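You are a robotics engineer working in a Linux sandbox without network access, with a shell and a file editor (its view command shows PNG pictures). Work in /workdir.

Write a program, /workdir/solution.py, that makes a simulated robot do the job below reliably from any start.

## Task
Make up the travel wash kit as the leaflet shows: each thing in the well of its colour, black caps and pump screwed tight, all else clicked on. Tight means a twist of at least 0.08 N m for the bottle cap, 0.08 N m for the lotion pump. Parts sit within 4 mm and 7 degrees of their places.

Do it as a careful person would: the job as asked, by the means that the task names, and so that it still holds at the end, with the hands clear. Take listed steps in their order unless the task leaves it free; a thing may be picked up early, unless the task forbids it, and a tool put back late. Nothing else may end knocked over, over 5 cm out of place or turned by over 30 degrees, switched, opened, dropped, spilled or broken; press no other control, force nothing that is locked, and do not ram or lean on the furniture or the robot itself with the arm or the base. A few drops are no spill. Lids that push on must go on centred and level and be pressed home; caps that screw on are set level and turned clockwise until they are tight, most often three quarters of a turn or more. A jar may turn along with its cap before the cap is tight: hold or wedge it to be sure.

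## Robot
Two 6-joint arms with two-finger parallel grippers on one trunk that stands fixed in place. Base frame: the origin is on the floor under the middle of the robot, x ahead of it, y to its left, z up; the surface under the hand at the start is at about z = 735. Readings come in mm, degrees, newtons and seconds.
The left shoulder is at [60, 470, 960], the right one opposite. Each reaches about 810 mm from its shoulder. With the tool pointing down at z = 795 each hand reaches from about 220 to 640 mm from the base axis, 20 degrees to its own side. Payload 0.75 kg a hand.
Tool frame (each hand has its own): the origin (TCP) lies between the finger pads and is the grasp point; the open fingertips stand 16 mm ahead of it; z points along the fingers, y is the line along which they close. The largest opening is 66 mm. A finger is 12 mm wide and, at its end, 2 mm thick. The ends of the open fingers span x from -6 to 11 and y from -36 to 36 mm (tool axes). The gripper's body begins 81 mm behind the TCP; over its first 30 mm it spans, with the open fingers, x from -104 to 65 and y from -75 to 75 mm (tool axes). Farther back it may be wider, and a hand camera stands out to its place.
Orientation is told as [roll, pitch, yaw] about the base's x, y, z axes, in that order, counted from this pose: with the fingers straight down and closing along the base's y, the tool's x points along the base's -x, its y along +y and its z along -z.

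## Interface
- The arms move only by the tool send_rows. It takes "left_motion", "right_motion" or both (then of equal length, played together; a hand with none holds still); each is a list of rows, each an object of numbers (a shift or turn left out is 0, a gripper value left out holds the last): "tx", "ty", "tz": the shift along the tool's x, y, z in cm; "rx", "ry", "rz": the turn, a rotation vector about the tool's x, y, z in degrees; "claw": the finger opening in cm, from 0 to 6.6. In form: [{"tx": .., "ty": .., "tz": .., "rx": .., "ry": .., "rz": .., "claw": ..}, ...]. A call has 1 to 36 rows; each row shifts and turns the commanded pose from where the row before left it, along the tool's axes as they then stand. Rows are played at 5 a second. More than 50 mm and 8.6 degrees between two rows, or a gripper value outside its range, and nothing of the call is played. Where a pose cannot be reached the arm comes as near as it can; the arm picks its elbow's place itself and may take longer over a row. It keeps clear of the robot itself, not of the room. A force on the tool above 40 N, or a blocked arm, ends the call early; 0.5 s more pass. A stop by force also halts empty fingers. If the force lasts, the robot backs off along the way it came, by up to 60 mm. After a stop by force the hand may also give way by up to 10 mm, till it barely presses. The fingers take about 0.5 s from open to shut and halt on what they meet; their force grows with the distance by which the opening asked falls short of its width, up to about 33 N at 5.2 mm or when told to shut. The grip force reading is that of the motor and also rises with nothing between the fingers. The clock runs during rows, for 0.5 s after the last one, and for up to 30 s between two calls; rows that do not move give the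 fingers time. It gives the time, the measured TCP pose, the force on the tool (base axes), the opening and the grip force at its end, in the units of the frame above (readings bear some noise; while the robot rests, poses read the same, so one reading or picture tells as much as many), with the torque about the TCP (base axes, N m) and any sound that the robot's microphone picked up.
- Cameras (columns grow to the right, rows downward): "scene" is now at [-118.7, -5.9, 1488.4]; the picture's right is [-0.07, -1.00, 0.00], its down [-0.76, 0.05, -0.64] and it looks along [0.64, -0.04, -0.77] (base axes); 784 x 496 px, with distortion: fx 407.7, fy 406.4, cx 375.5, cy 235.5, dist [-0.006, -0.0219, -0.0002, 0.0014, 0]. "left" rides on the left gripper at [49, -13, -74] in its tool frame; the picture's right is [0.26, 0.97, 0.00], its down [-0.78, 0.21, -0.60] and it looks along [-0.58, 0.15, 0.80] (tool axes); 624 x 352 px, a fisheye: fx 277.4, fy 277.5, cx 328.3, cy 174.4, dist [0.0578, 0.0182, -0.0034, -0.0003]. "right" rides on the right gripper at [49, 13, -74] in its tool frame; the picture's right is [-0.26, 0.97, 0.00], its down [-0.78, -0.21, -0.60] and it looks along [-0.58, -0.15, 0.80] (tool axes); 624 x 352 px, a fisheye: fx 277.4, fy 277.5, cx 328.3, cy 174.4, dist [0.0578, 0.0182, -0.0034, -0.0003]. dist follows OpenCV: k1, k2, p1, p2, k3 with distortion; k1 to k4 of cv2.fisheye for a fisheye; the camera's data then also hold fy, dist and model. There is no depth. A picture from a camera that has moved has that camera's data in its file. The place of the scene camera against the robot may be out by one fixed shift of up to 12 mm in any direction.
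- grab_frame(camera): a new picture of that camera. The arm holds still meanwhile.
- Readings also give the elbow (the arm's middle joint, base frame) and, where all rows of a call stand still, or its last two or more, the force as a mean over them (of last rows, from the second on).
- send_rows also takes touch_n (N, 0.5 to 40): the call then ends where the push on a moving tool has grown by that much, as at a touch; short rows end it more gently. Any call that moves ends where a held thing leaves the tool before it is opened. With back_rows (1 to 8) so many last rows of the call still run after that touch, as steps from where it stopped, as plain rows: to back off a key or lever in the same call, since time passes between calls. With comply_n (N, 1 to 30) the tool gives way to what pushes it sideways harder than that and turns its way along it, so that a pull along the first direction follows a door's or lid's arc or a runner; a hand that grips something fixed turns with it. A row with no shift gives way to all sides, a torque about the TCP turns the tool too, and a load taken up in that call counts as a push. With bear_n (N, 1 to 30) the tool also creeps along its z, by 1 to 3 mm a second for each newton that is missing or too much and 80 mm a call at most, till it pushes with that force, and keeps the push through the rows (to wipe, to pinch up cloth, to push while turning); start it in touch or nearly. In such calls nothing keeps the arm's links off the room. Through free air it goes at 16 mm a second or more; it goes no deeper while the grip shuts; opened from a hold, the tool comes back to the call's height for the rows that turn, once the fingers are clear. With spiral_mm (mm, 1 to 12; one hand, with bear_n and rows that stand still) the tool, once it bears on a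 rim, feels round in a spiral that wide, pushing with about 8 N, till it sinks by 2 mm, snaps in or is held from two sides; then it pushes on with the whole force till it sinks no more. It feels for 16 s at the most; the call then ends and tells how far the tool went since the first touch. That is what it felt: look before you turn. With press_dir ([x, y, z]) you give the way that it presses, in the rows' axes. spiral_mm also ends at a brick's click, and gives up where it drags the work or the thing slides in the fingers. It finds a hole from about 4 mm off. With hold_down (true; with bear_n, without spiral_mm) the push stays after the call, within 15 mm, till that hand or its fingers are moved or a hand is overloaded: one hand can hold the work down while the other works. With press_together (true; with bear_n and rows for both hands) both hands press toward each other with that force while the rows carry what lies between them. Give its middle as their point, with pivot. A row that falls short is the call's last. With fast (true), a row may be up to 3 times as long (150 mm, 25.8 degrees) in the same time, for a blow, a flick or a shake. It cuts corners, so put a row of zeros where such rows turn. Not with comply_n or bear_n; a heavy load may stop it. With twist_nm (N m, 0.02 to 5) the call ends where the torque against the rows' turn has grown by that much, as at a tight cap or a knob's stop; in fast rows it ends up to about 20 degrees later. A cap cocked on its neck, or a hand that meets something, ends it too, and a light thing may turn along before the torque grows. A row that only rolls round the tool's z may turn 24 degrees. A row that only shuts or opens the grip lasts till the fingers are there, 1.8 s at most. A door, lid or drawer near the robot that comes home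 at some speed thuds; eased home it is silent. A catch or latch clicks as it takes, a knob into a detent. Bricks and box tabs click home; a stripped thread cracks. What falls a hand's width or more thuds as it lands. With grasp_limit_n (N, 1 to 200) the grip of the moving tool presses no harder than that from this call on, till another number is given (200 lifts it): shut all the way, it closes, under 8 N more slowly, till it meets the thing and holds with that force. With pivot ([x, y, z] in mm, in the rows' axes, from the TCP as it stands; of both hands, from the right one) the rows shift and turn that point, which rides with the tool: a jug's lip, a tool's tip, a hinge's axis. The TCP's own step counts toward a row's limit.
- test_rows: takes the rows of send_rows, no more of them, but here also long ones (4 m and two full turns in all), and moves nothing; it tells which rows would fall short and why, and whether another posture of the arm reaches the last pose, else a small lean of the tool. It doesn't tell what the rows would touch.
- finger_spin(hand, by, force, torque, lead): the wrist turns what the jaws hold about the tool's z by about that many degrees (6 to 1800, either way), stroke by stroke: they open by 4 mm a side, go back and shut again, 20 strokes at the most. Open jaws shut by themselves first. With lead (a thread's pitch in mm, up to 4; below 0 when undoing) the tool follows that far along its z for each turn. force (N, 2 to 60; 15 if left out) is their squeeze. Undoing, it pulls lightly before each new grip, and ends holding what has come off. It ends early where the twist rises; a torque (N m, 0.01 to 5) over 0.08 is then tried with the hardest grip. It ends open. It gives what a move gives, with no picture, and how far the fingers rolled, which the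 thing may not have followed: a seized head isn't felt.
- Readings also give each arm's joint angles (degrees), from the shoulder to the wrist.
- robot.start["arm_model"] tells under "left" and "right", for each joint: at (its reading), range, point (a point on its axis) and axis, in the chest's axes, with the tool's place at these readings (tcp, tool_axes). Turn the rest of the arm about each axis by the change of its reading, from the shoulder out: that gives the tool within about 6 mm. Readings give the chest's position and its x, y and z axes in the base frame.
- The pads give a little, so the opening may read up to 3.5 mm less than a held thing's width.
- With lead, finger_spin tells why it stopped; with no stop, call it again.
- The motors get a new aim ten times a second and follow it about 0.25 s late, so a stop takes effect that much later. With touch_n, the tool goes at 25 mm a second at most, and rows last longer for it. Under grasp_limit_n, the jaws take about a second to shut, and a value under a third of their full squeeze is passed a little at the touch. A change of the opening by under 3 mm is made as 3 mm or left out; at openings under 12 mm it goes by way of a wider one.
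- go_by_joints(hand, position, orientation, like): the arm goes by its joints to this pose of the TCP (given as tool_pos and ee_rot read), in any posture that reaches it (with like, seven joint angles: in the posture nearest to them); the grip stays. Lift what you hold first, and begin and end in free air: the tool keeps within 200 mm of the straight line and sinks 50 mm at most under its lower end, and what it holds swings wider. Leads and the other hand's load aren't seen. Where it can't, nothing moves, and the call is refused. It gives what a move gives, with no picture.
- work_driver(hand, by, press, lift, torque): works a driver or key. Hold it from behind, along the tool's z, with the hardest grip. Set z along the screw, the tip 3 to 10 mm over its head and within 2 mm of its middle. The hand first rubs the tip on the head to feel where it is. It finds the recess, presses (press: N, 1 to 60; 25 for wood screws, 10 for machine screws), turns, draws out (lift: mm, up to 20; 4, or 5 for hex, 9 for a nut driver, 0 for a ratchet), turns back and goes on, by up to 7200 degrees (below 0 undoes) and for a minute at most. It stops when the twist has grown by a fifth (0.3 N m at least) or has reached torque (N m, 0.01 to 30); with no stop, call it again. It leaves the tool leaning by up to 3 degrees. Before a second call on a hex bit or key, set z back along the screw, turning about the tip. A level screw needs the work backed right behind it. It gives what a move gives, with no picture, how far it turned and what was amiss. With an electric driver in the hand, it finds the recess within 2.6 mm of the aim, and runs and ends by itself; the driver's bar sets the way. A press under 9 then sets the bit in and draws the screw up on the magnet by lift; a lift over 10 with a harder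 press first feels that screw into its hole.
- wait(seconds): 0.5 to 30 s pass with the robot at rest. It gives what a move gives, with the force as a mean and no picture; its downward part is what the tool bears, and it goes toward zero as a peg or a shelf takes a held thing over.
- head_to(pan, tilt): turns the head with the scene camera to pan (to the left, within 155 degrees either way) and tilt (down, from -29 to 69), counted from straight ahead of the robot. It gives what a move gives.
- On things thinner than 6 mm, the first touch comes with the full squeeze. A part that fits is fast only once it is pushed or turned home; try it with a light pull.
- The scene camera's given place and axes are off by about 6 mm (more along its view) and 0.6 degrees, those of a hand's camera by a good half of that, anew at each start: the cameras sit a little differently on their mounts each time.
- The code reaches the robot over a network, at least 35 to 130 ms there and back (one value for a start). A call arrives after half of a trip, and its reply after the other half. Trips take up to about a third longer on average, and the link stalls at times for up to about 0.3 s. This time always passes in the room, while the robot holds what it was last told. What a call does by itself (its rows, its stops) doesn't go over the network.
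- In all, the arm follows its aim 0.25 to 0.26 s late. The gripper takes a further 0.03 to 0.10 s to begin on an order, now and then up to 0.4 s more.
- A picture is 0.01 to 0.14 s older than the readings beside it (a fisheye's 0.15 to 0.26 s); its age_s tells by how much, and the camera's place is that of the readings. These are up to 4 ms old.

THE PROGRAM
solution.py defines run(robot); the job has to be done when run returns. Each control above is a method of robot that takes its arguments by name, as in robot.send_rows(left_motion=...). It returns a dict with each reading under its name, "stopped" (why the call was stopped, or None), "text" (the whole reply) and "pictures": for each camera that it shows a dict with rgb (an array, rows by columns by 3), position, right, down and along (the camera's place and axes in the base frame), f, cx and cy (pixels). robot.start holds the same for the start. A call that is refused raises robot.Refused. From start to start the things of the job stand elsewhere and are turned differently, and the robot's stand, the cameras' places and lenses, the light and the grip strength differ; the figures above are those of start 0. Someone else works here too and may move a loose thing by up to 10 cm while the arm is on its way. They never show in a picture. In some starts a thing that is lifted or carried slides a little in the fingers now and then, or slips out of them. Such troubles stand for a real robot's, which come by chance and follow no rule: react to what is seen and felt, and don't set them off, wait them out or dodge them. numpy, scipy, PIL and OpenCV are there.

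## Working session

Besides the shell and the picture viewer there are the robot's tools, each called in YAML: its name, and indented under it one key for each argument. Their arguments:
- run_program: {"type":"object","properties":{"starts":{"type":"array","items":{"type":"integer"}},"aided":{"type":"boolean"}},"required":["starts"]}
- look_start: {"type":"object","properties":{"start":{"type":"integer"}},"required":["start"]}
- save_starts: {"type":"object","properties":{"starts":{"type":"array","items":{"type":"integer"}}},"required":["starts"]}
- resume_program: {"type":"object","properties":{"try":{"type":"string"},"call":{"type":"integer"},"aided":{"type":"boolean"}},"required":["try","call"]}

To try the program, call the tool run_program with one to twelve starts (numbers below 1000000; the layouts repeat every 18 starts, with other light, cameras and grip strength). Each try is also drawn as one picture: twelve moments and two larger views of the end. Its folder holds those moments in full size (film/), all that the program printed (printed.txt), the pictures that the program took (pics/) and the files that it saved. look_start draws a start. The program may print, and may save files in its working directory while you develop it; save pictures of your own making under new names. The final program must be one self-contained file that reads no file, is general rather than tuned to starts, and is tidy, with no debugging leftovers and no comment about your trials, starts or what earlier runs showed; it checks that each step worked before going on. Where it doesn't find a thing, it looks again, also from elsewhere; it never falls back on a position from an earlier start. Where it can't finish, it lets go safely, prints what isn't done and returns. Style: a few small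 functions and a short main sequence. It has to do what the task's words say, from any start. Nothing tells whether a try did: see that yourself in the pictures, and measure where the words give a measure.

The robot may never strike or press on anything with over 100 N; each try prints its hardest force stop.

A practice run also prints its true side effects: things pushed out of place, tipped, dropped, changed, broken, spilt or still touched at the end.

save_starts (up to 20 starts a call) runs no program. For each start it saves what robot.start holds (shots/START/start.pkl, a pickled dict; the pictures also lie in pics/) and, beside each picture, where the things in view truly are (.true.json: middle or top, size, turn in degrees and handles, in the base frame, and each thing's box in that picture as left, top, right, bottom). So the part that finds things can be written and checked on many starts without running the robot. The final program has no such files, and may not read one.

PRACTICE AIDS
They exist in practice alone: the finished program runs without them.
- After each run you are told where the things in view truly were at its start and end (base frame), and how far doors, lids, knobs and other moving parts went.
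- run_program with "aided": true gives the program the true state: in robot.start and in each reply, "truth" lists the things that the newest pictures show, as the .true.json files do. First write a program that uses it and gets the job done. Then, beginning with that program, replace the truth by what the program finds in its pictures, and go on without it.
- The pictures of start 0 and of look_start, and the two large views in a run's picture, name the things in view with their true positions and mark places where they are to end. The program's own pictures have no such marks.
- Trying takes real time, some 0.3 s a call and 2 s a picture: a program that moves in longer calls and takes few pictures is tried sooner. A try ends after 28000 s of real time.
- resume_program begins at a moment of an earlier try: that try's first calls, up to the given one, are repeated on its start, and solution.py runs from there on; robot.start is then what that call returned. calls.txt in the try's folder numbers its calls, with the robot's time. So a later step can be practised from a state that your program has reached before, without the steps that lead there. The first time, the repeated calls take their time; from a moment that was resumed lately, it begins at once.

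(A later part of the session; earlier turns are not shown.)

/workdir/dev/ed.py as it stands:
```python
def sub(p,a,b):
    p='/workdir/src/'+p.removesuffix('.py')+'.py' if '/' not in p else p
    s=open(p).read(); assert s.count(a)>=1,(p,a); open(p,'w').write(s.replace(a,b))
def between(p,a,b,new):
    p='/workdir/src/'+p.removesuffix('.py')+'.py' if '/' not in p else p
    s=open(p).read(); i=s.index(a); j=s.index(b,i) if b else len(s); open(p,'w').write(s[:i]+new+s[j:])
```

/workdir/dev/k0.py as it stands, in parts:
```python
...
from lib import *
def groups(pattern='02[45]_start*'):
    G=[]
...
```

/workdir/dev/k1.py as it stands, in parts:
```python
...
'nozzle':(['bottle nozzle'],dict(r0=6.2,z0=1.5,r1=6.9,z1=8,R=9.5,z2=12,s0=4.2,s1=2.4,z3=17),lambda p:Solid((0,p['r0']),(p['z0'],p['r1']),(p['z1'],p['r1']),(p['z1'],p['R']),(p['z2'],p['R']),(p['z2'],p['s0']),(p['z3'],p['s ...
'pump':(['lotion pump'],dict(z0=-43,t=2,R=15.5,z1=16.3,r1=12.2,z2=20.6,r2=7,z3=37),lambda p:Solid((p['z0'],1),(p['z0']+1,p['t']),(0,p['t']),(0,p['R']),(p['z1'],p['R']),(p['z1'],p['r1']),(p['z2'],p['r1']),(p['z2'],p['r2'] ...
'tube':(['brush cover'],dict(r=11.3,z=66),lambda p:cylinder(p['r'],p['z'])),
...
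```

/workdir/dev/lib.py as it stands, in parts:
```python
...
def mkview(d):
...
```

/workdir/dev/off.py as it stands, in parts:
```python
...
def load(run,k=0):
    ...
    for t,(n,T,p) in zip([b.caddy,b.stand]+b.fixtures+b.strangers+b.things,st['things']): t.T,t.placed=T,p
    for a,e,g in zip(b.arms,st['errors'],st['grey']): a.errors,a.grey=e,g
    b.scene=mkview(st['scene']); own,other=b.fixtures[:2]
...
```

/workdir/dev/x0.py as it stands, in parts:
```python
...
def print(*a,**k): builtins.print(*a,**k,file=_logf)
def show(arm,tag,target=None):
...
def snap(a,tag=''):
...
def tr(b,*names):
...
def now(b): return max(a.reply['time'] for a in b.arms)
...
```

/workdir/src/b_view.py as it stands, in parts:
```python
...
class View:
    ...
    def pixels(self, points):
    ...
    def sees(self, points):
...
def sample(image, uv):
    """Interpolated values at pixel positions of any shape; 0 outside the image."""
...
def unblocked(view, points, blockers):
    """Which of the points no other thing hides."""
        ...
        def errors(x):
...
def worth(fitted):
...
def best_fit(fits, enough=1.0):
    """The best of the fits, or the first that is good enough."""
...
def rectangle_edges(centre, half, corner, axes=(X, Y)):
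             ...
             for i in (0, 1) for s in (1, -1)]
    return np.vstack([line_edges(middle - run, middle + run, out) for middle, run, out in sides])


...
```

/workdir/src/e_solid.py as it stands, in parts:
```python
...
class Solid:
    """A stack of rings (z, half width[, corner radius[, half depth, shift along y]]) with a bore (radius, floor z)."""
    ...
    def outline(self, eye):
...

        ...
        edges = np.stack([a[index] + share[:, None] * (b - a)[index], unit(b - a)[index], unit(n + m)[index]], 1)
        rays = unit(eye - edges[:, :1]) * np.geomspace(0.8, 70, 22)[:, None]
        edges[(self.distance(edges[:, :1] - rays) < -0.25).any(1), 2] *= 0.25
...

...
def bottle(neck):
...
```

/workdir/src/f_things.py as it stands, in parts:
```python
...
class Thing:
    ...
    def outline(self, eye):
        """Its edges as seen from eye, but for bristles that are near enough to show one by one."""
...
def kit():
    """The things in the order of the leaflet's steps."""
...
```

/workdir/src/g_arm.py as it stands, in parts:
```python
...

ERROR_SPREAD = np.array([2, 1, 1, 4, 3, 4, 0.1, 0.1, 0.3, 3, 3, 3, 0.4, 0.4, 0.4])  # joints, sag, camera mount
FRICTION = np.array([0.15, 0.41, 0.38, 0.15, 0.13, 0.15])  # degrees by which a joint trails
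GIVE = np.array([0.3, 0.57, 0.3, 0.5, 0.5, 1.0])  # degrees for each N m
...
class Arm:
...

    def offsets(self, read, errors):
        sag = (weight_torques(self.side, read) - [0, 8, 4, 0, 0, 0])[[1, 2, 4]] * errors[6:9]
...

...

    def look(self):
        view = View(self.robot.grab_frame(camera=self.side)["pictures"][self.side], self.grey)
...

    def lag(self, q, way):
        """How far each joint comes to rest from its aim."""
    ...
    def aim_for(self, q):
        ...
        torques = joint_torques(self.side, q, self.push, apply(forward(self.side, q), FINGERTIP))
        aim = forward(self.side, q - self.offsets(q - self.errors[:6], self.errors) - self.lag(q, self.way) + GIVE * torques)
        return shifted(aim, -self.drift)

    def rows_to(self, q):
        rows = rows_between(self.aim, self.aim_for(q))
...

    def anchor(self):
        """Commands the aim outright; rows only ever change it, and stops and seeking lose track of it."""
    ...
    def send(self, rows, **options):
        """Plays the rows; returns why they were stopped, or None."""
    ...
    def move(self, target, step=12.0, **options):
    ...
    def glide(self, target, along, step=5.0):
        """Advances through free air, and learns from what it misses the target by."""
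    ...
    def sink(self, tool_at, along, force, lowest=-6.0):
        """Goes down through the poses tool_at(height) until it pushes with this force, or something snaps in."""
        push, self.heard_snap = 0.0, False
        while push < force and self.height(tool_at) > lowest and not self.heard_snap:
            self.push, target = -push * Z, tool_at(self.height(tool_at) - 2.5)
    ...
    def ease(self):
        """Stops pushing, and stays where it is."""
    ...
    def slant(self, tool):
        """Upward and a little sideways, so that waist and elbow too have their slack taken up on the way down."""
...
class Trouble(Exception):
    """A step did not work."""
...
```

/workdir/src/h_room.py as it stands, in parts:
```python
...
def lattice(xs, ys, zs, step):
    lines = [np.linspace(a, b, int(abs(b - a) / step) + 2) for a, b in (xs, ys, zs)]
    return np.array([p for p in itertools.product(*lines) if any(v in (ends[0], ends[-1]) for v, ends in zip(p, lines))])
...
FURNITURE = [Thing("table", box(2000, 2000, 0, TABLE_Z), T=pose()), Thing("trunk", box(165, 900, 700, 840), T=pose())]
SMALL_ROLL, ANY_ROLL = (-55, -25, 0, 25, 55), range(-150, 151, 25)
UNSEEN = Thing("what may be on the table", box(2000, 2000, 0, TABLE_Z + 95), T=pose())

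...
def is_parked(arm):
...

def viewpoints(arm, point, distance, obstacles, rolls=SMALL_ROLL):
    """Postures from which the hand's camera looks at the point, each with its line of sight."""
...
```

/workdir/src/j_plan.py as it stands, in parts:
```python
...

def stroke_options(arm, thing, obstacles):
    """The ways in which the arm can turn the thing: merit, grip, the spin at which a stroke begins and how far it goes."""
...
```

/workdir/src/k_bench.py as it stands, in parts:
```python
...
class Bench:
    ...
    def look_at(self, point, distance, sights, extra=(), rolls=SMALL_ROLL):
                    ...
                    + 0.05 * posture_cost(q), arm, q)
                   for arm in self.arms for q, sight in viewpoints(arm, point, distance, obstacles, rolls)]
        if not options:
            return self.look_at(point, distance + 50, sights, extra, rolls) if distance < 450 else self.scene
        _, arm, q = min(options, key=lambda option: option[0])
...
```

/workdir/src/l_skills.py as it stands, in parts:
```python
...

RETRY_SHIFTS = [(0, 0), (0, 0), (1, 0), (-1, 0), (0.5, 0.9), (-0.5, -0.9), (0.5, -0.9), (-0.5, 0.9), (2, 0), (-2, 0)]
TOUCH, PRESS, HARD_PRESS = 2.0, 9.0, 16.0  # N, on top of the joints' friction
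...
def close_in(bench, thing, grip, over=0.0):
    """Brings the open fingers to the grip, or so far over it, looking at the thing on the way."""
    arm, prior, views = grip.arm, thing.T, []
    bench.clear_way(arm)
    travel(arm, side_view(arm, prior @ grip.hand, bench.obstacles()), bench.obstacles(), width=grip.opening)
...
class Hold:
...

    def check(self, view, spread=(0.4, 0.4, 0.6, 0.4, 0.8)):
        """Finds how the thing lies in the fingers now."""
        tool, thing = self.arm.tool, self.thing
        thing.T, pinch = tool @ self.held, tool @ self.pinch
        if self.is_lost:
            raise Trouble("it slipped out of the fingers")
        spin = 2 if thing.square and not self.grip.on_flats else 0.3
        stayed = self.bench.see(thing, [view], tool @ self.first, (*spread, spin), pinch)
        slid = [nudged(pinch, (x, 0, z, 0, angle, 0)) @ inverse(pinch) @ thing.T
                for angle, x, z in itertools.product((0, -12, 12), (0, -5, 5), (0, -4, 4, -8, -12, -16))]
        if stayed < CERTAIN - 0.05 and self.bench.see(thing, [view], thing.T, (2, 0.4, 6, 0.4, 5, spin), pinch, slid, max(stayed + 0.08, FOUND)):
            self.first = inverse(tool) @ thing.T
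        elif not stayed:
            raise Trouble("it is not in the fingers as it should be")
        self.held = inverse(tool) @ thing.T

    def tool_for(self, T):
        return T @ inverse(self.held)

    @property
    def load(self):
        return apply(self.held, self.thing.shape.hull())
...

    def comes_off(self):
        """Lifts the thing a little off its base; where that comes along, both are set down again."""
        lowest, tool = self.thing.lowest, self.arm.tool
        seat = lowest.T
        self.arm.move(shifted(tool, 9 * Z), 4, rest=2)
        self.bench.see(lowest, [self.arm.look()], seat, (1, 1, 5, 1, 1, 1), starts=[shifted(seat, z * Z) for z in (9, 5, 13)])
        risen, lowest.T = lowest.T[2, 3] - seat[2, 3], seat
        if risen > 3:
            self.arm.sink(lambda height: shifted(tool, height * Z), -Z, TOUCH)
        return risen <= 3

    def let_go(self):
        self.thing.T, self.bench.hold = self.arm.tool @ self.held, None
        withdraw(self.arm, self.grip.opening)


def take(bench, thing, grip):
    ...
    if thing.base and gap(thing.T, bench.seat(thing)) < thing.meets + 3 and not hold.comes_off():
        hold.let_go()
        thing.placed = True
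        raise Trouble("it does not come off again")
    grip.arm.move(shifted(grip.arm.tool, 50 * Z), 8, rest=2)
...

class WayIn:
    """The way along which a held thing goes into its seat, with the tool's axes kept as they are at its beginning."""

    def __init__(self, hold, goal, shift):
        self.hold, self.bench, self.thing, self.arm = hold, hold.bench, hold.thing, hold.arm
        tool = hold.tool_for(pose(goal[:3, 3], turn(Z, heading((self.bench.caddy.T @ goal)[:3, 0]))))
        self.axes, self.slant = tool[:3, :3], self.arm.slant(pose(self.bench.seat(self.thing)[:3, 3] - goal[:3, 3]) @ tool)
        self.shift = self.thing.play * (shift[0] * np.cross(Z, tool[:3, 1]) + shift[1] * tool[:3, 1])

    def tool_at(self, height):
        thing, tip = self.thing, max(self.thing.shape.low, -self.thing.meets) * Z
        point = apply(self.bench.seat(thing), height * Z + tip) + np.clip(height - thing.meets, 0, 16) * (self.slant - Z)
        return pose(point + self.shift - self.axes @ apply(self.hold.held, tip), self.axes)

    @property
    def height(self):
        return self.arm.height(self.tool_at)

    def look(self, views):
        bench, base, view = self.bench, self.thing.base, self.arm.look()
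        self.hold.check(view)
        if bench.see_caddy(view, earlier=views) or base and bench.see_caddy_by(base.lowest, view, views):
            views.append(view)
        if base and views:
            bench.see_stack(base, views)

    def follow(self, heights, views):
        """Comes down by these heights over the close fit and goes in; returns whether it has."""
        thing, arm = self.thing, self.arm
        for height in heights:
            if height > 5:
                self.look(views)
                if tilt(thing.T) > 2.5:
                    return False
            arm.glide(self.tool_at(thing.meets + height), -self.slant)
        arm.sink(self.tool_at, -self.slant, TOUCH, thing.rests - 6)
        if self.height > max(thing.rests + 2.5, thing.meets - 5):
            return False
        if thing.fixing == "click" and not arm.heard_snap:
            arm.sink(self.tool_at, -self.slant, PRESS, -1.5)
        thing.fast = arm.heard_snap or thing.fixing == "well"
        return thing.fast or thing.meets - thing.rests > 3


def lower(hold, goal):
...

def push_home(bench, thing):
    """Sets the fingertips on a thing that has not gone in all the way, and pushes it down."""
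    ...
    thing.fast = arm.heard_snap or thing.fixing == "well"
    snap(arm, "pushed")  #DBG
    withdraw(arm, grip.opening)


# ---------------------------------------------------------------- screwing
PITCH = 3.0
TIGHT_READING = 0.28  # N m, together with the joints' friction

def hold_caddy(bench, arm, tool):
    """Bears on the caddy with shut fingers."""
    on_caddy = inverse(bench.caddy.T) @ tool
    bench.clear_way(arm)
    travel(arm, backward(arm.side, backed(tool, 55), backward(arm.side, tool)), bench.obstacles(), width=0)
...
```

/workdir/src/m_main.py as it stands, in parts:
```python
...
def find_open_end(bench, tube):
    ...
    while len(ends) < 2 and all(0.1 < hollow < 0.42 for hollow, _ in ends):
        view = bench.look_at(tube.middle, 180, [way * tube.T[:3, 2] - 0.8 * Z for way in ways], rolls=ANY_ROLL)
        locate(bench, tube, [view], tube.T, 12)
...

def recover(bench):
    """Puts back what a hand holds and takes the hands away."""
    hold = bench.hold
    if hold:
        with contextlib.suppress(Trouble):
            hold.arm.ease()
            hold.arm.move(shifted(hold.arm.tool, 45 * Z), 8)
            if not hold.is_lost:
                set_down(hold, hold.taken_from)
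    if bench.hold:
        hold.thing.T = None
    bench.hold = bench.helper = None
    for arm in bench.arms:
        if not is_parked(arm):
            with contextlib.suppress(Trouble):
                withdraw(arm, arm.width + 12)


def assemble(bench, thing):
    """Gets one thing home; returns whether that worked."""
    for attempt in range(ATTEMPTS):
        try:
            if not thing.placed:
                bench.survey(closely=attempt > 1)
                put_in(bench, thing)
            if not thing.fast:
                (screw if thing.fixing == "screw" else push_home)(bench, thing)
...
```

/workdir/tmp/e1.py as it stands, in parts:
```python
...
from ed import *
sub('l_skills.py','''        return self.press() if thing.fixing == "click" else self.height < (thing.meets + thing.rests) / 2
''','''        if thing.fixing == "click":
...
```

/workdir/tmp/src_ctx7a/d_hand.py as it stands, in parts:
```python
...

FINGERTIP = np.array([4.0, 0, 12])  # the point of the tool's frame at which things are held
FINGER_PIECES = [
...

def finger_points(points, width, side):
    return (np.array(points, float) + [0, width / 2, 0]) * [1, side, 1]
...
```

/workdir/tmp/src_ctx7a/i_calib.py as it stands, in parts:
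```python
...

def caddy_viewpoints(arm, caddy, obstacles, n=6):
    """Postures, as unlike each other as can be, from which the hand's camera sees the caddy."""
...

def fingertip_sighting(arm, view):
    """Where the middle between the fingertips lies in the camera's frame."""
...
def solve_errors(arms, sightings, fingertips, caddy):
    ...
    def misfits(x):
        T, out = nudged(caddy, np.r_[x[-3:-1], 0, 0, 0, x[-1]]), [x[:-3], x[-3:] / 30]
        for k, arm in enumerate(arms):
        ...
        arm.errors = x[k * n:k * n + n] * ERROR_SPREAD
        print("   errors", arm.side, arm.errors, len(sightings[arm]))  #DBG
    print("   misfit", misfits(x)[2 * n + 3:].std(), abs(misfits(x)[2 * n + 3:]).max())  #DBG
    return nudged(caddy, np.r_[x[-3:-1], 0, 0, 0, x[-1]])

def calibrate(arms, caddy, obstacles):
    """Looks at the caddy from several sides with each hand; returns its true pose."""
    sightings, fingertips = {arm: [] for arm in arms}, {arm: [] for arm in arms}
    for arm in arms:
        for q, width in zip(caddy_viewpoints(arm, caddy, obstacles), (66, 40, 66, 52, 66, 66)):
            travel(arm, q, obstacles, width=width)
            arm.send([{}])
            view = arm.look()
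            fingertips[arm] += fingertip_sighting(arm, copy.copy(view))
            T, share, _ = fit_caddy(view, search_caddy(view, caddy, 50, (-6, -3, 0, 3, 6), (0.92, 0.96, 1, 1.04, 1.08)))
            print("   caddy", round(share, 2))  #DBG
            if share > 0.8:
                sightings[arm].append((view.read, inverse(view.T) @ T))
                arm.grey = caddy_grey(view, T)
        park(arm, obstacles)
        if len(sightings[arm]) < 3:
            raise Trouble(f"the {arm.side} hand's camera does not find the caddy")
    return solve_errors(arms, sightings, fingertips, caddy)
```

View /workdir/tmp/m.png

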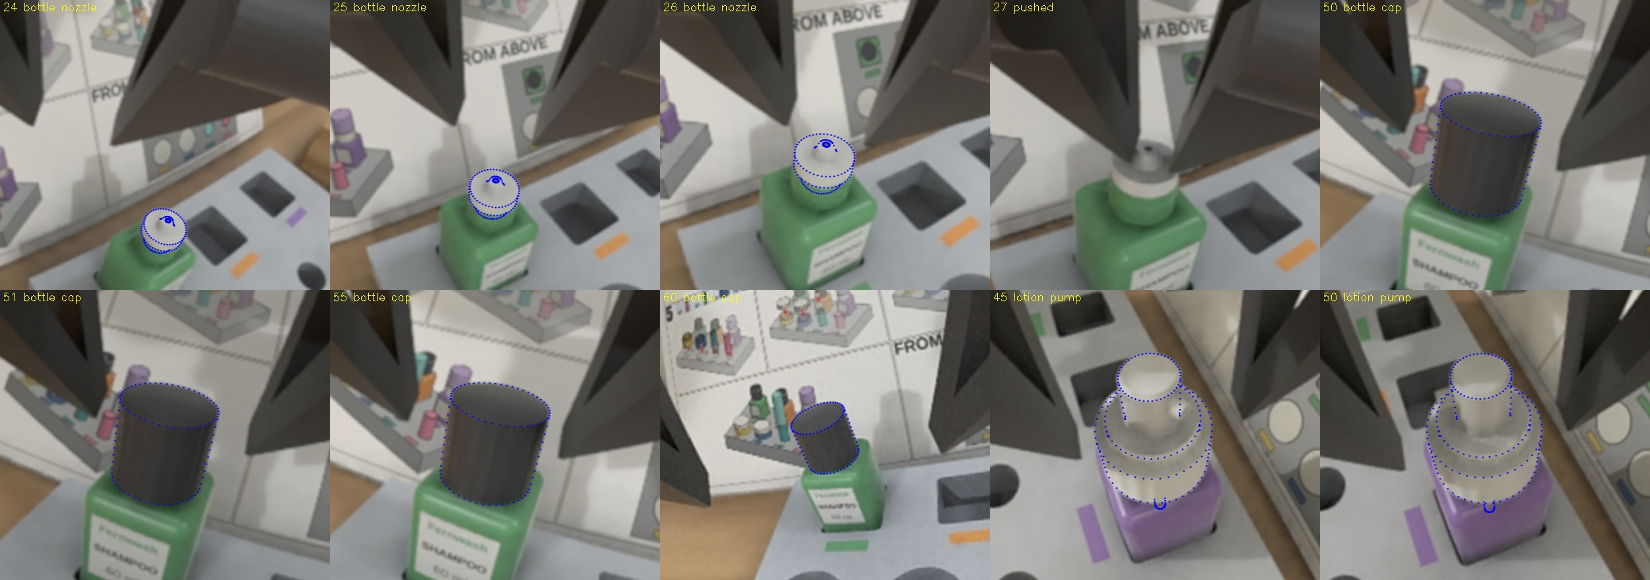

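```bash
cd /workdir && cp -r src tmp/src_ctx8a
python3 - <<'E'
import sys,re; sys.path.insert(0,'dev')
from ed import *
between('d_hand','FINGERTIP =','def finger_points','''FINGERTIP = np.array([3.4, 0, 11.2])  # the point of the tool's frame at which things are held
FINGER_PIECES = [
    [(-1.6, 0, 16.5), (8.3, 0, 16.5), (8.3, 1.6, 16.5), (-1.6, 1.6, 16.5), (-19.8, 5, -35.8), (14, 5, -36),
     (19.2, 24, -36), (-12.6, 24, -36)],
    [(-19.8, 5, -35.8), (-25.6, 7, -55), (-22.6, 8, -61), (-12.6, 30, -61), (14.4, 5, -34), (19.4, 25, -35),
     (19.4, 8, -81), (19.4, 34, -81), (-5.6, 8, -81)],
    [(x, y, z) for x, z in ((13.4, -34), (20.4, -38), (24.4, -45), (25, -52), (22, -59), (13.4, -61)) for y in (5.5, 32)]]


''')
between('d_hand','    lines = [','    return np.vstack([line','''    lines = [((-2.6, 0.19, 13.2), (-19.73, 4.95, -35.8), -X), ((8.9, 2.86, 13.2), (15.96, 17.59, -21.1), X),
             ((0.9, 0, 16.35), (5.9, 0, 16.45), Z)]
''')
between('g_arm','ERROR_SPREAD =','FRICTION =','''ERROR_SPREAD = np.array([2, 1, 1, 4, 3, 4, 0.2, 0.5, 4, 4, 4, 0.4, 0.4, 0.4])  # joints, base's tilt, camera's mount
''')
between('g_arm','    def offsets(','    def look(','''    def base(self, errors):
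        return pose(SHOULDER[self.side], from_rotvec(np.r_[errors[6:8], 0])) @ pose(-SHOULDER[self.side])

    def mount(self, errors):
        return pose(errors[8:11]) @ nudged(self.nominal_mount, np.r_[0, 0, 0, errors[11:]])

    def camera(self, read, errors):
        return self.base(errors) @ forward(self.side, read + errors[:6]) @ self.mount(errors)

    @property
    def tool(self):
        return self.base(self.errors) @ forward(self.side, self.read + self.errors[:6])

    @property
    def q(self):
        return backward(self.side, self.tool, self.read)

''')
between('g_arm','        aim = forward(self.side, q - self.offsets','    def rows_to','''        aim = forward(self.side, q - self.errors[:6] - self.lag(q, self.way) + GIVE * torques)
        return shifted(inverse(self.base(self.errors)) @ aim, -self.drift)

''')
sub('h_room','SMALL_ROLL, ANY_ROLL = (-55, -25, 0, 25, 55), range(-150, 151, 25)\n','''USUAL_LOOKS = (range(-30, 31, 15), range(-15, 31, 15), (-55, -25, 0, 25, 55))  # the hand's yaws, leans and rolls
ALL_LOOKS = (range(-60, 61, 20), range(-15, 61, 15), range(-150, 151, 25))
''')
between('h_room','def viewpoints','','''def viewpoints(arm, point, distance, obstacles, looks):
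    """Postures from which the hand's camera looks down at the point, each with its line of sight."""
    R = np.array([hand_axes(heading(point - SHOULDER[arm.side]) + yaw, lean) @ turn(Z, roll)
                  for yaw, lean, roll in itertools.product(*looks)])
    sights = R @ unit(arm.nominal_mount[:3, 2] + 0.15 * Z)
    tools = np.array(list(map(pose, point - distance * sights - R @ arm.nominal_mount[:3, 3], R)))
    q = backward(arm.side, tools)
    good = within_reach(q) & (q[:, 4] > 20) & (sights[:, 2] < -0.4) & (hand_room(tools, 66, obstacles, 40.0) > 38)
    return list(zip(q[good], sights[good]))
''')
sub('k_bench','rolls=SMALL_ROLL','looks=USUAL_LOOKS'); sub('k_bench','obstacles, rolls)','obstacles, looks)'); sub('k_bench','extra, rolls)','extra, looks)')
sub('m_main','rolls=ANY_ROLL','looks=ALL_LOOKS')
between('i_calib','def caddy_viewpoints','def fingertip_sighting','''def caddy_viewpoints(arm, caddy, obstacles, n=9):
    """Postures, as unlike each other as can be, from which the hand's camera sees the caddy; the plainest one first."""
    found = [q for distance in (220, 270) for q, _ in viewpoints(arm, caddy[:3, 3], distance, obstacles, ALL_LOOKS)
             if posture_cost(q) < 6]
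    weights = np.array([2, 2, 1.5, 1, 1.5, 0.5])
    chosen = [min(found, key=lambda q: abs(q[3]) + abs(q[5]) - tilt(forward(arm.side, q)))]
    while len(chosen) < n:
        chosen.append(max(found, key=lambda q: min(np.linalg.norm((q - c) * weights) for c in chosen)))
    return chosen[:1] + sorted(chosen[1:], key=lambda q: q[5])


''')
between('i_calib','def calibrate','','''def calibrate(arms, caddy, obstacles):
    """Looks at the caddy from several sides with each hand; returns its true pose."""
    sightings, fingertips = {arm: [] for arm in arms}, {arm: [] for arm in arms}
    for arm in arms:
        guess, greys = caddy, []
        for q, width in zip(caddy_viewpoints(arm, caddy, obstacles), itertools.cycle((66, 40, 66, 52))):
            travel(arm, q, obstacles, width=width)
            arm.send([{}])
            view = arm.look()
            fingertips[arm] += fingertip_sighting(arm, copy.copy(view))
            rough = search_caddy(view, guess, 50, (-6, -3, 0, 3, 6), (0.92, 0.96, 1, 1.04, 1.08))
            T, share, _ = fit_caddy(view, rough)
            print("   caddy", round(share, 2))  #DBG
            if share > 0.8:
                sightings[arm].append((view.read, inverse(view.T) @ T))
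                greys.append(caddy_grey(view, T))
                guess = solve_errors([arm], sightings, fingertips, caddy)
        park(arm, obstacles)
        if len(greys) < 3:
            raise Trouble(f"the {arm.side} hand's camera does not find the caddy")
        arm.grey = np.median(greys, 0)
    return solve_errors(arms, sightings, fingertips, caddy)
''')
sub('i_calib','''        print("   errors", arm.side, arm.errors, len(sightings[arm]))  #DBG
    print("   misfit",''','''        len(arms) > 1 and print("   errors", arm.side, arm.errors, len(sightings[arm]))  #DBG
    len(arms) > 1 and print("   misfit",''')
sub('i_calib','x[-3:] / 30','x[-3:] / [15, 15, 3]')
sub('e_solid','np.geomspace(0.8, 70, 22)','np.r_[np.geomspace(0.8, 12, 12), 16:72:4]')
sub('/workdir/dev/off.py',"a.errors,a.grey=e,g","a.errors,a.grey=(e if len(e)==14 else np.r_[e[:6],0,0,e[9:]]),g")
sub('/workdir/dev/k1.py',"""dict(z0=-43,t=2,R=15.5,z1=16.3,r1=12.2,z2=20.6,r2=7,z3=37),lambda p:Solid((p['z0'],1),(p['z0']+1,p['t']),(0,p['t']),(0,p['R']),(p['z1'],p['R']),(p['z1'],p['r1']),(p['z2'],p['r1']),""","""dict(z0=-43,t=2,R=15.5,z1=16.3,r1=12.2,z2=20.6,r2=7,z3=36.5,c0=.6,c1=.6,c2=.6),lambda p:Solid((p['z0'],1),(p['z0']+1,p['t']),(0,p['t']),(0,p['R']-p['c0']),(p['c0'],p['R']),(p['z1']-p['c1'],p['R']),(p['z1'],p['R']-p['c1']),(p['z1'],p['r1']),(p['z2']-p['c2'],p['r1']),(p['z2'],p['r1']-p['c2']),""")
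sub('/workdir/dev/k0.py',"02[45]_start*","02[56]_start*")
E
python3 dev/k1.py pump
```

```text
pump 8 0.716 {'z0': -42.7, 't': 2.1, 'R': 15.5, 'z1': 16.3, 'r1': 12.5, 'z2': 20.6, 'r2': 7, 'z3': 36.5, 'c0': 1.1, 'c1': 0.1, 'c2': 0.6}
   [[0.94, 0.93, 0.95, 0.92, 0.91, 0.66, 0.96, 0.91], [0.0, -0.2, 0.0, -0.3, -0.2, -0.2, -0.0, -0.0], [748.5, 750.1, 748.6, 751.4, 749.2, 753.8, 751.7, 749.5]]
```

```bash
cd /workdir && python3 - <<'E'
import sys,re; sys.path.insert(0,'dev')
from ed import *
between('f_things','PUMP = ','TUBE =','''PUMP = Solid((-42.7, 1), (-41.7, 2.1), (0, 2.1), (0, 14.5), (1, 15.5), (16.3, 15.5), (16.3, 12.4), (20.5, 12.4),
             (20.5, 7), (36.5, 7))
''')
E
cat > dev/k4.py <<'E'
# in-hand checks offline
import sys; sys.path.insert(0,'/workdir/dev')
from k0 import *
K={t.name:t for t in kit()}; R=[]
for run in sorted(glob.glob('/workdir/runs/'+sys.argv[1])):
    try: V,D=pickle.load(open(run+'/views.pkl','rb'))
    except Exception: continue
    log=open(run+'/log.txt').read().split('\n'); firsts=set()
    for k,l in enumerate(log):
        if 'gripped' in l and 'see ' in log[k+1]: firsts.add(int(log[k+2].split()[-1]))
    first=None; done=set()
    for i,name,T in D:
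        if i in done: continue
        done.add(i); th=K[name]; held=inverse(V[i]['tool'])@T
        if V[i]['n'] in firsts: first,fname,cnt=held,name,0; continue
        if first is None or name!=fname or gap(held,first)>16: first=None; continue
        cnt+=1
        if cnt>3: continue
        v=mkview(V[i]); tool=v.tool; axis=unit(first[:3,2]*[1,0,1]); pinch=tool@pose(FINGERTIP,np.column_stack([np.cross(Y,axis),Y,axis])); P=tool@first
        st=fit_thing(th,[v],P,(.4,.4,.6,.4,.8,.3),(8,6,4,3,2),pinch)
        if worth(st)>.75: continue
        sl=best_fit((fit_thing(th,[v],st[0],(2,.4,6,.4,5,.3),(8,6,4,3,2),pinch,start=nudged(pinch,(x,0,z,0,a,0))@inverse(pinch)@P) for a,x,z in itertools.product((0,-12,12),(0,-5,5),(0,-4,4,-8,-12,-16))),CERTAIN)
        pts=th.outline(apply(inverse(P),v.eye))[:,0]; pts=pts[v.sees(apply(P,pts))]
        px=np.linalg.norm(v.pixels(apply(sl[0],pts))-v.pixels(apply(P,pts)),axis=1).mean()
        d=inverse(pinch)@sl[0]@inverse(P)@pinch
        if worth(sl)>worth(st)+.05 or worth(st)<FOUND:
            print(run[-2:],'o',V[i]['n'],name[-8:],round(worth(st),2),round(worth(sl),2),'px',px.round(1),d[[0,2],3].round(1),to_rotvec(d[:3,:3])[1].round(),flush=True)
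            if px>8: first=inverse(tool)@sl[0]
E
(python3 dev/k4.py '025_start4*' > tmp/k4a.out 2>&1 &) ; timeout 550 python3 dev/k4.py '02[56]_start5*'; cat tmp/k4a.out
```

```text
50 o 13 r bottle 0.43 0.76 px 14.3 [-0.8 -4.7] -3.0
50 o 14 r bottle 0.47 0.7 px 1.2 [-1.   0.2] -2.0
50 o 17 r bottle 0.51 0.67 px 1.6 [-1.5  0.3] -2.0
50 o 55 e nozzle 0.42 0.73 px 11.6 [-2.   5.5] 18.0
50 o 77 ion pump 0.7 0.76 px 1.0 [-1.1 -0.3] 2.0
50 o 174 h handle 0.6 0.73 px 5.3 [ 0.4 -3.1] -1.0
50 o 204 ush head 0.42 0.55 px 9.7 [0.7 2. ] -15.0
51 o 12 r bottle 0.63 0.7 px 5.5 [ 1.1 -2.5] -1.0
51 o 13 r bottle 0.61 0.71 px 2.6 [-1.2 -0.9] -3.0
51 o 15 r bottle 0.57 0.71 px 2.7 [-1.2 -0.9] -2.0
51 o 26 r bottle 0.68 0.76 px 1.2 [-0.1 -0.4] 0.0
51 o 29 r bottle 0.57 0.69 px 40.2 [  0.2 -15. ] 4.0
52 o 26 r bottle 0.47 0.73 px 27.7 [ -0.5 -10.1] -2.0
52 o 62 n bottle 0.56 0.81 px 7.1 [-0.7 -2.4] 0.0
52 o 63 n bottle 0.54 0.78 px 7.1 [-0.8 -2.4] 0.0
52 o 79 e nozzle 0.42 0.58 px 11.0 [3.  2.9] 3.0
52 o 103 ion pump 0.7 0.76 px 3.5 [-0.4  1.4] 4.0
52 o 238 lip balm 0.64 0.81 px 5.3 [-0.5  5.6] 4.0
52 o 239 lip balm 0.64 0.83 px 5.3 [-0.5  5.5] 4.0
52 o 265 ush head 0.65 0.72 px 0.6 [-2.   2.7] -1.0
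52 o 279 sh cover 0.74 0.8 px 1.2 [1.6 0.3] -1.0
52 o 282 sh cover 0.55 0.66 px 8.3 [2.1 3.3] 4.0
53 o 22 ion pump 0.6 0.74 px 1.8 [2.4 1.1] 1.0
53 o 26 ion pump 0.6 0.74 px 1.6 [2.  0.9] 1.0
53 o 64 ion pump 0.38 0.59 px 5.1 [ 1.1 -0.2] 17.0
53 o 67 ion pump 0.43 0.68 px 5.5 [1.4 0.2] 19.0
53 o 70 ion pump 0.39 0.68 px 5.2 [1.3 0.1] 18.0
56 o 19 ion pump 0.62 0.76 px 2.6 [1.1 2.3] 4.0
56 o 23 ion pump 0.6 0.76 px 2.5 [1.1 2.3] 3.0
56 o 26 ion pump 0.6 0.76 px 2.6 [1.1 2.3] 4.0
57 o 7 o bottle 0.72 0.85 px 1.4 [-0.7  0. ] -2.0
57 o 9 o bottle 0.72 0.83 px 1.4 [-0.6  0. ] -2.0
58 o 25 ion pump 0.58 0.72 px 1.9 [2.6 0.1] -2.0
58 o 29 ion pump 0.61 0.75 px 1.8 [2.4 0.1] -2.0
47 o 5 o bottle 0.68 0.74 px 1.7 [ 2.2 -0.2] 0.0
47 o 6 o bottle 0.64 0.71 px 2.1 [ 3.  -0.2] 0.0
47 o 25 o bottle 0.69 0.79 px 47.2 [ -0.6 -17.4] 17.0
47 o 33 r bottle 0.48 0.85 px 21.8 [ 0.2 -9.5] -3.0
47 o 39 r bottle 0.37 0.91 px 39.5 [ -0.1 -15.7] -4.0
47 o 67 n bottle 0.45 0.88 px 8.4 [-0.3 -4.5] 0.0
47 o 82 e nozzle 0.74 0.8 px 1.3 [-0.  -0.5] 2.0
47 o 180 mp cover 0.66 0.74 px 0.6 [-0.  -0.3] -1.0
47 o 246 ush head 0.69 0.77 px 0.8 [-1.7  2.1] -0.0
48 o 21 r bottle 0.47 0.64 px 3.9 [-0.7  1.6] 4.0
48 o 23 r bottle 0.7 0.78 px 3.8 [-0.6  1.6] 4.0
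48 o 57 e nozzle 0.45 0.74 px 20.4 [-1.4  8.7] 18.0
48 o 78 ion pump 0.71 0.76 px 1.1 [1.2 0.2] -2.0
48 o 82 ion pump 0.68 0.74 px 1.0 [0.9 0.1] -3.0
48 o 201 lip balm 0.75 0.82 px 1.9 [-1.5  3.7] 0.0
48 o 204 lip balm 0.53 0.82 px 6.5 [-1.7  4.4] 6.0
48 o 238 lip balm 0.72 0.79 px 1.9 [-1.6  4.1] 0.0
49 o 228 sh cover 0.71 0.8 px 1.6 [ 2.1 -0. ] -0.0
49 o 231 sh cover 0.71 0.77 px 1.8 [ 2.4 -0.1] -1.0
```

```bash
cd /workdir && python3 - <<'E'
import sys,re; sys.path.insert(0,'dev')
from ed import *
between('l_skills','    def check(self, view','    def tool_for','''    def check(self, view, spread=(0.4, 0.4, 0.6, 0.4, 0.8)):
        """Finds how the thing lies in the fingers now."""
        tool, thing = self.arm.tool, self.thing
        thing.T, pinch = tool @ self.held, tool @ self.pinch
        if self.is_lost:
            raise Trouble("it slipped out of the fingers")
        spin = 2 if thing.square and not self.grip.on_flats else 0.3
        stayed = self.bench.see(thing, [view], tool @ self.first, (*spread, spin), pinch)
        T, outline = thing.T, thing.outline(apply(inverse(thing.T), view.eye))[:, 0]
        slid = [nudged(pinch, (x, 0, z, 0, angle, 0)) @ inverse(pinch) @ T
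                for angle, x, z in itertools.product((0, -12, 12), (0, -5, 5), (0, -4, 4, -8, -12, -16))]
        if stayed < CERTAIN - 0.05 and self.bench.see(thing, [view], T, (2, 0.4, 6, 0.4, 5, spin), pinch, slid, max(stayed + 0.08, FOUND)):
            moved = np.linalg.norm(view.pixels(apply(thing.T, outline)) - view.pixels(apply(T, outline)), axis=1)
            if not stayed or np.average(moved, weights=view.sees(apply(T, outline)) + 1e-6) > 4.5:
                T, self.first = thing.T, inverse(tool) @ thing.T
                print("      SLID")  #DBG
        elif not stayed:
            raise Trouble("it is not in the fingers as it should be")
        thing.T, self.held = T, inverse(tool) @ T

''')
between('l_skills','    def comes_off','    def let_go','''    def comes_off(self):
        """Lifts the thing a little off its base; where that comes along, both are set down again."""
        lowest, tool, before = self.thing.lowest, self.arm.tool, self.arm.look()
        self.thing.T = tool @ self.held
        points = apply(lowest.T, lowest.outline(apply(inverse(lowest.T), before.eye))[:, 0] * [0.85, 0.85, 1])
        points = points[before.sees(points) & unblocked(before, points, [self.thing, self.bench.caddy])]
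        self.arm.move(shifted(tool, 0.6 * lowest.meets * Z), 4, rest=2)
        colours = [sample(view.rgb, before.pixels(points)) for view in (before, self.arm.look())]
        changed = np.abs(np.log((colours[0] + 10) / (colours[1] + 10))).max(1) > 0.25
        print("      PULL changed", changed.mean(), len(changed))  #DBG
        comes_along = changed.sum() < 0.2 * len(changed)
        if comes_along:
            self.arm.sink(lambda height: shifted(tool, height * Z), -Z, TOUCH)
        return not comes_along

''')
between('l_skills','class WayIn','def push_home','''class WayIn:
    """The way along which a held thing goes into its seat, with the tool's axes kept as they are at its beginning.

    Its gates are the heights over the seat at which the thing may land on a rim.
    """

    def __init__(self, hold, goal, shift):
        self.hold, self.bench, self.thing, self.arm = hold, hold.bench, hold.thing, hold.arm
        tool = hold.tool_for(pose(self.bench.seat(self.thing)[:3, 3], turn(Z, heading((self.bench.caddy.T @ goal)[:3, 0]))))
        self.axes, self.slant = tool[:3, :3], self.arm.slant(tool)
        self.shift = self.thing.play * (shift[0] * np.cross(Z, tool[:3, 1]) + shift[1] * tool[:3, 1])
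        entry, meets = self.bench.entry(self.thing), self.thing.meets
        self.gates = [entry, meets] if entry > meets + 12 else [meets]
        self.gate = self.gates[0]

    def tool_at(self, height):
        tip = max(self.thing.shape.low, -self.gate) * Z
        point = apply(self.bench.seat(self.thing), height * Z + tip) + np.clip(height - self.gate, 0, 16) * (self.slant - Z)
        return pose(point + self.shift - self.axes @ apply(self.hold.held, tip), self.axes)

    @property
    def height(self):
        return self.arm.height(self.tool_at)

    def look(self, views):
        bench, base, view = self.bench, self.thing.base, self.arm.look()
        self.hold.check(view)
        if bench.see_caddy(view, earlier=views) or base and bench.see_caddy_by(base.lowest, view, views):
            views.append(view)
        if not views:
            raise Trouble("its seat is not in sight")
        if base:
            bench.see_stack(base, views)

    def follow(self, views):
        """Comes down through the gates that are still ahead; returns whether the thing has gone in."""
        thing, arm = self.thing, self.arm
        for self.gate in [gate for gate in self.gates if gate < self.height]:
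            for height in (15, 9, 5.5, 3.5, 1.5):
                if height > 5:
                    self.look(views)
                    if tilt(thing.T) > 2.5:
                        return False
                arm.glide(self.tool_at(min(self.gate + height, self.height - 1)), -self.slant)
            rests = thing.rests if self.gate == thing.meets else self.gate - 7.5
            arm.sink(self.tool_at, -self.slant, TOUCH, rests - 6 * (self.gate == thing.meets))
            if self.height > max(rests + 2.5, self.gate - 5):
                return False
        if thing.fixing == "click":
            arm.sink(self.tool_at, -self.slant, PRESS, -3)
        return thing.meets - thing.rests > 3


def lower(hold, goal):
    """Lets the held thing into its seat; where it lands on a rim, it is lifted and tried again a little aside."""
    bench, thing, arm = hold.bench, hold.thing, hold.arm
    goal = inverse(bench.caddy.T) @ goal
    way, views, arm.heard_snap = WayIn(hold, goal, (0, 0)), [], False
    if tilt(hold.grip.hand) < 125:  # the camera looks too nearly level to see the seat from over it
        for side in (45, -45):
            hold.travel(side_view(arm, way.tool_at(20), bench.obstacles(thing), [side], hold.load))
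            way.look(views)
    way, from_aside = WayIn(hold, goal, (0, 0)), len(views)
    hold.travel(backward(arm.side, way.tool_at(max(bench.entry(thing) + 22, thing.meets + 30))))
    for shift in RETRY_SHIFTS:
        gone_in = way.follow(views)
        arm.ease()
        if gone_in or arm.heard_snap:
            return
        snap(arm, "blocked")  #DBG
        if thing.fixing == "click" and way.height < thing.meets + 2 and not hold.comes_off():
            return
        height, arm.drift = max(way.height, way.gate + 20), np.zeros(3)
        arm.move(way.tool_at(height), 6, rest=2)
        hold.check(arm.look())
        way = WayIn(hold, goal, shift)
        arm.move(way.tool_at(height), 6, rest=0)
        arm.anchor()
        del views[from_aside:]
    raise Trouble("it does not go into its seat")


''')
sub('l_skills','RETRY_SHIFTS = [(0, 0), (0, 0), (1, 0), (-1, 0), (0.5, 0.9), (-0.5, -0.9), (0.5, -0.9), (-0.5, 0.9), (2, 0), (-2, 0)]','RETRY_SHIFTS = [(0, 0), (1, 0), (-1, 0), (0.5, 0.9), (-0.5, -0.9), (2, 0), (-2, 0), (0, 0)]')
sub('g_arm','        push, self.heard_snap = 0.0, False\n','        push = 0.0\n')
sub('l_skills','''    arm, prior, views = grip.arm, thing.T, []
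''','''    arm, prior, views, grip.arm.heard_snap = grip.arm, thing.T, [], False
''')
sub('l_skills','way, views, arm.heard_snap = WayIn(hold, goal, (0, 0)), [], False','way, views = WayIn(hold, goal, (0, 0)), []')
sub('l_skills','''    thing.fast = arm.heard_snap or thing.fixing == "well"
    snap(arm, "pushed")  #DBG
    withdraw(arm, grip.opening)
''','''    snap(arm, "pushed")  #DBG
    withdraw(arm, grip.opening)
    thing.fast = arm.heard_snap or thing.fixing == "well"
''')
sub('m_main','''    hold.let_go()
    thing.placed,''','''    hold.let_go()
    thing.fast = thing.fixing == "well" or thing.fixing == "click" and hold.arm.heard_snap
    thing.placed,''')
sub('l_skills','TIGHT_READING = 0.28  # N m, together with the joints\' friction','TIGHT = 0.12  # N m more than an easy stroke reads')
between('l_skills','def stroke','','''def stroke(arm, T, hand, angle, sinks, push=3.5):
    """Turns the hand clockwise, bearing down lightly; returns the twist that is read at the end."""
    arm.push = -push * Z
    arm.follow([arm.q], rest=0)
    swing(arm, T, hand, np.linspace(0, -angle, int(angle / 5) + 2), sinks, rest=0)
    twist = arm.reply[f"{arm.side}_moment"][2]
    show(arm, f"   stroke {angle:.0f}", shifted(spun(T, -angle), -sinks * Z) @ hand)  #DBG
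    arm.ease()
    return twist


def return_stroke(bench, thing, grip, angle):
    """Lets go of the thing and brings the fingers back round it."""
    arm = grip.arm
    arm.send([{"claw": grip.opening / 10}])
    swing(arm, thing.T, backed(grip.hand, 7), np.linspace(-angle, 0, int(angle / 7) + 2), rest=2)
    bench.see(thing, [arm.look()], thing.T, (2, 2, 1, 0, 0, 0))
    arm.glide(thing.T @ grip.hand, (thing.T @ grip.hand)[:3, 2], 7)


def screw(bench, thing):
    """Turns the thing on, in short strokes toward the end of its thread, until two of them have found it tight."""
    helper, corner, grip, first, span = plan_strokes(bench, thing)
    hold_caddy(bench, helper, corner)
    left = np.clip((thing.T - bench.seat(thing))[2, 3], 0, thing.rests) * 360 / PITCH
    thing.T = spun(pose(thing.T[:3, 3]), first)
    close_in(bench, thing, grip)
    thing.T = spun(pose(thing.T[:3, 3]), first)
    angle, tight = 30, 0
    easy = [stroke(grip.arm, thing.T, grip.hand, angle, 0, push=0)]
    while tight < 2:
        if left < -360:
            raise Trouble("it does not get tight")
        return_stroke(bench, thing, grip, angle)
        shut(thing, grip)
        angle = np.clip(left + 40, 30, span)
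        sinks = np.clip(left + 60, 0, angle) * PITCH / 360
        twist = stroke(grip.arm, thing.T, grip.hand, angle, sinks)
        left, thing.T = left - angle, shifted(thing.T, -sinks * Z)
        tight += left < 100 and twist > np.median(easy) + TIGHT
        easy += [twist] * int(left > 0)
        print("      left", round(left), twist > np.median(easy) + TIGHT); tr(bench, thing.name, thing.base.name, "caddy")  #DBG
    withdraw(grip.arm, grip.opening)
    withdraw(helper, 0)
    bench.helper, thing.fast = None, True
''')
sub('l_skills','''    on_caddy = inverse(bench.caddy.T) @ tool
''','''    on_caddy, arm.heard_snap = inverse(bench.caddy.T) @ tool, False
''')
between('m_main','def recover','def assemble','''def recover(bench):
    """Puts back what a hand holds and takes the hands away."""
    hold = bench.hold
    if hold:
        hold.arm.ease()
        for _ in range(3):
            with contextlib.suppress(Trouble):
                hold.arm.move(shifted(hold.arm.tool, 20 * Z), 8, rest=0)
        try:
            if not hold.is_lost:
                set_down(hold, hold.taken_from)
        except Trouble as trouble:
            print("   recover:", trouble)  #DBG
            with contextlib.suppress(Trouble):
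                tool = hold.arm.tool
                hold.arm.sink(lambda height: shifted(tool, height * Z), -Z, TOUCH, -200)
    if bench.hold:
        hold.thing.T = None
    bench.hold = bench.helper = None
    for arm in bench.arms:
        if not is_parked(arm):
            with contextlib.suppress(Trouble):
                withdraw(arm, arm.width + 12)


''')
E
tail -22 runs/026_start56/log.txt | cut -c1-150; grep -n "heard_snap" src/*.py
```

```text
      caddy [-0.09  0.09  0.05] [-0.01 -0.01  0.06] 0.93 110
      see lotion bottle [-0.3  -0.89 -0.06] [-0.03 -0.12  0.24] 0.96 389
        ^o 32
      #o 33 blocked
lotion pump: it does not go into its seat
   travel right share 1 spare -18.6 needed 25.0 rows 57
   travel right share 0 spare 1.0 needed 25.0 rows 31
      caddy [-0.61  1.44 -0.34] [0.02 0.04 0.19] 0.92 402
   search lotion pump 0.66@713,-454 0.63@737,-469 NONE
   search lotion pump 0.66@713,-454 0.63@737,-469 NONE
   travel left share 0 spare 1.0 needed 25.0 rows 13
   travel left share 0 spare 1.0 needed 25.0 rows 10
   travel left share 0 spare 1.0 needed 25.0 rows 9
   travel left share 0 spare 1.0 needed 25.0 rows 10
   travel left share 0 spare 1.0 needed 25.0 rows 28
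   travel right share 0 spare 1.0 needed 25.0 rows 9
   travel right share 0 spare 1.0 needed 25.0 rows 10
   search lotion pump 0.44@245,-457 0.42@570,-451 NONE
   search lotion pump 0.44@245,-457 0.42@570,-451 NONE
lotion pump: it is nowhere to be seen
   travel right share 0 spare 1.0 needed 25.0 rows 11
END t 453.7 real 1866
src/g_arm.py:27:        self.heard_snap = False
src/g_arm.py:39:        self.heard_snap |= any(word in reply.get("text", "") for word in ("snap", "click"))
src/g_arm.py:146:        while push < force and self.height(tool_at) > lowest and not self.heard_snap:
src/l_skills.py:42:    arm, prior, views, grip.arm.heard_snap = grip.arm, thing.T, [], False
src/l_skills.py:220:        if gone_in or arm.heard_snap:
src/l_skills.py:243:    thing.fast = arm.heard_snap or thing.fixing == "well"
src/l_skills.py:254:    on_caddy, arm.heard_snap = inverse(bench.caddy.T) @ tool, False
src/m_main.py:49:    thing.fast = thing.fixing == "well" or thing.fixing == "click" and hold.arm.heard_snap
```

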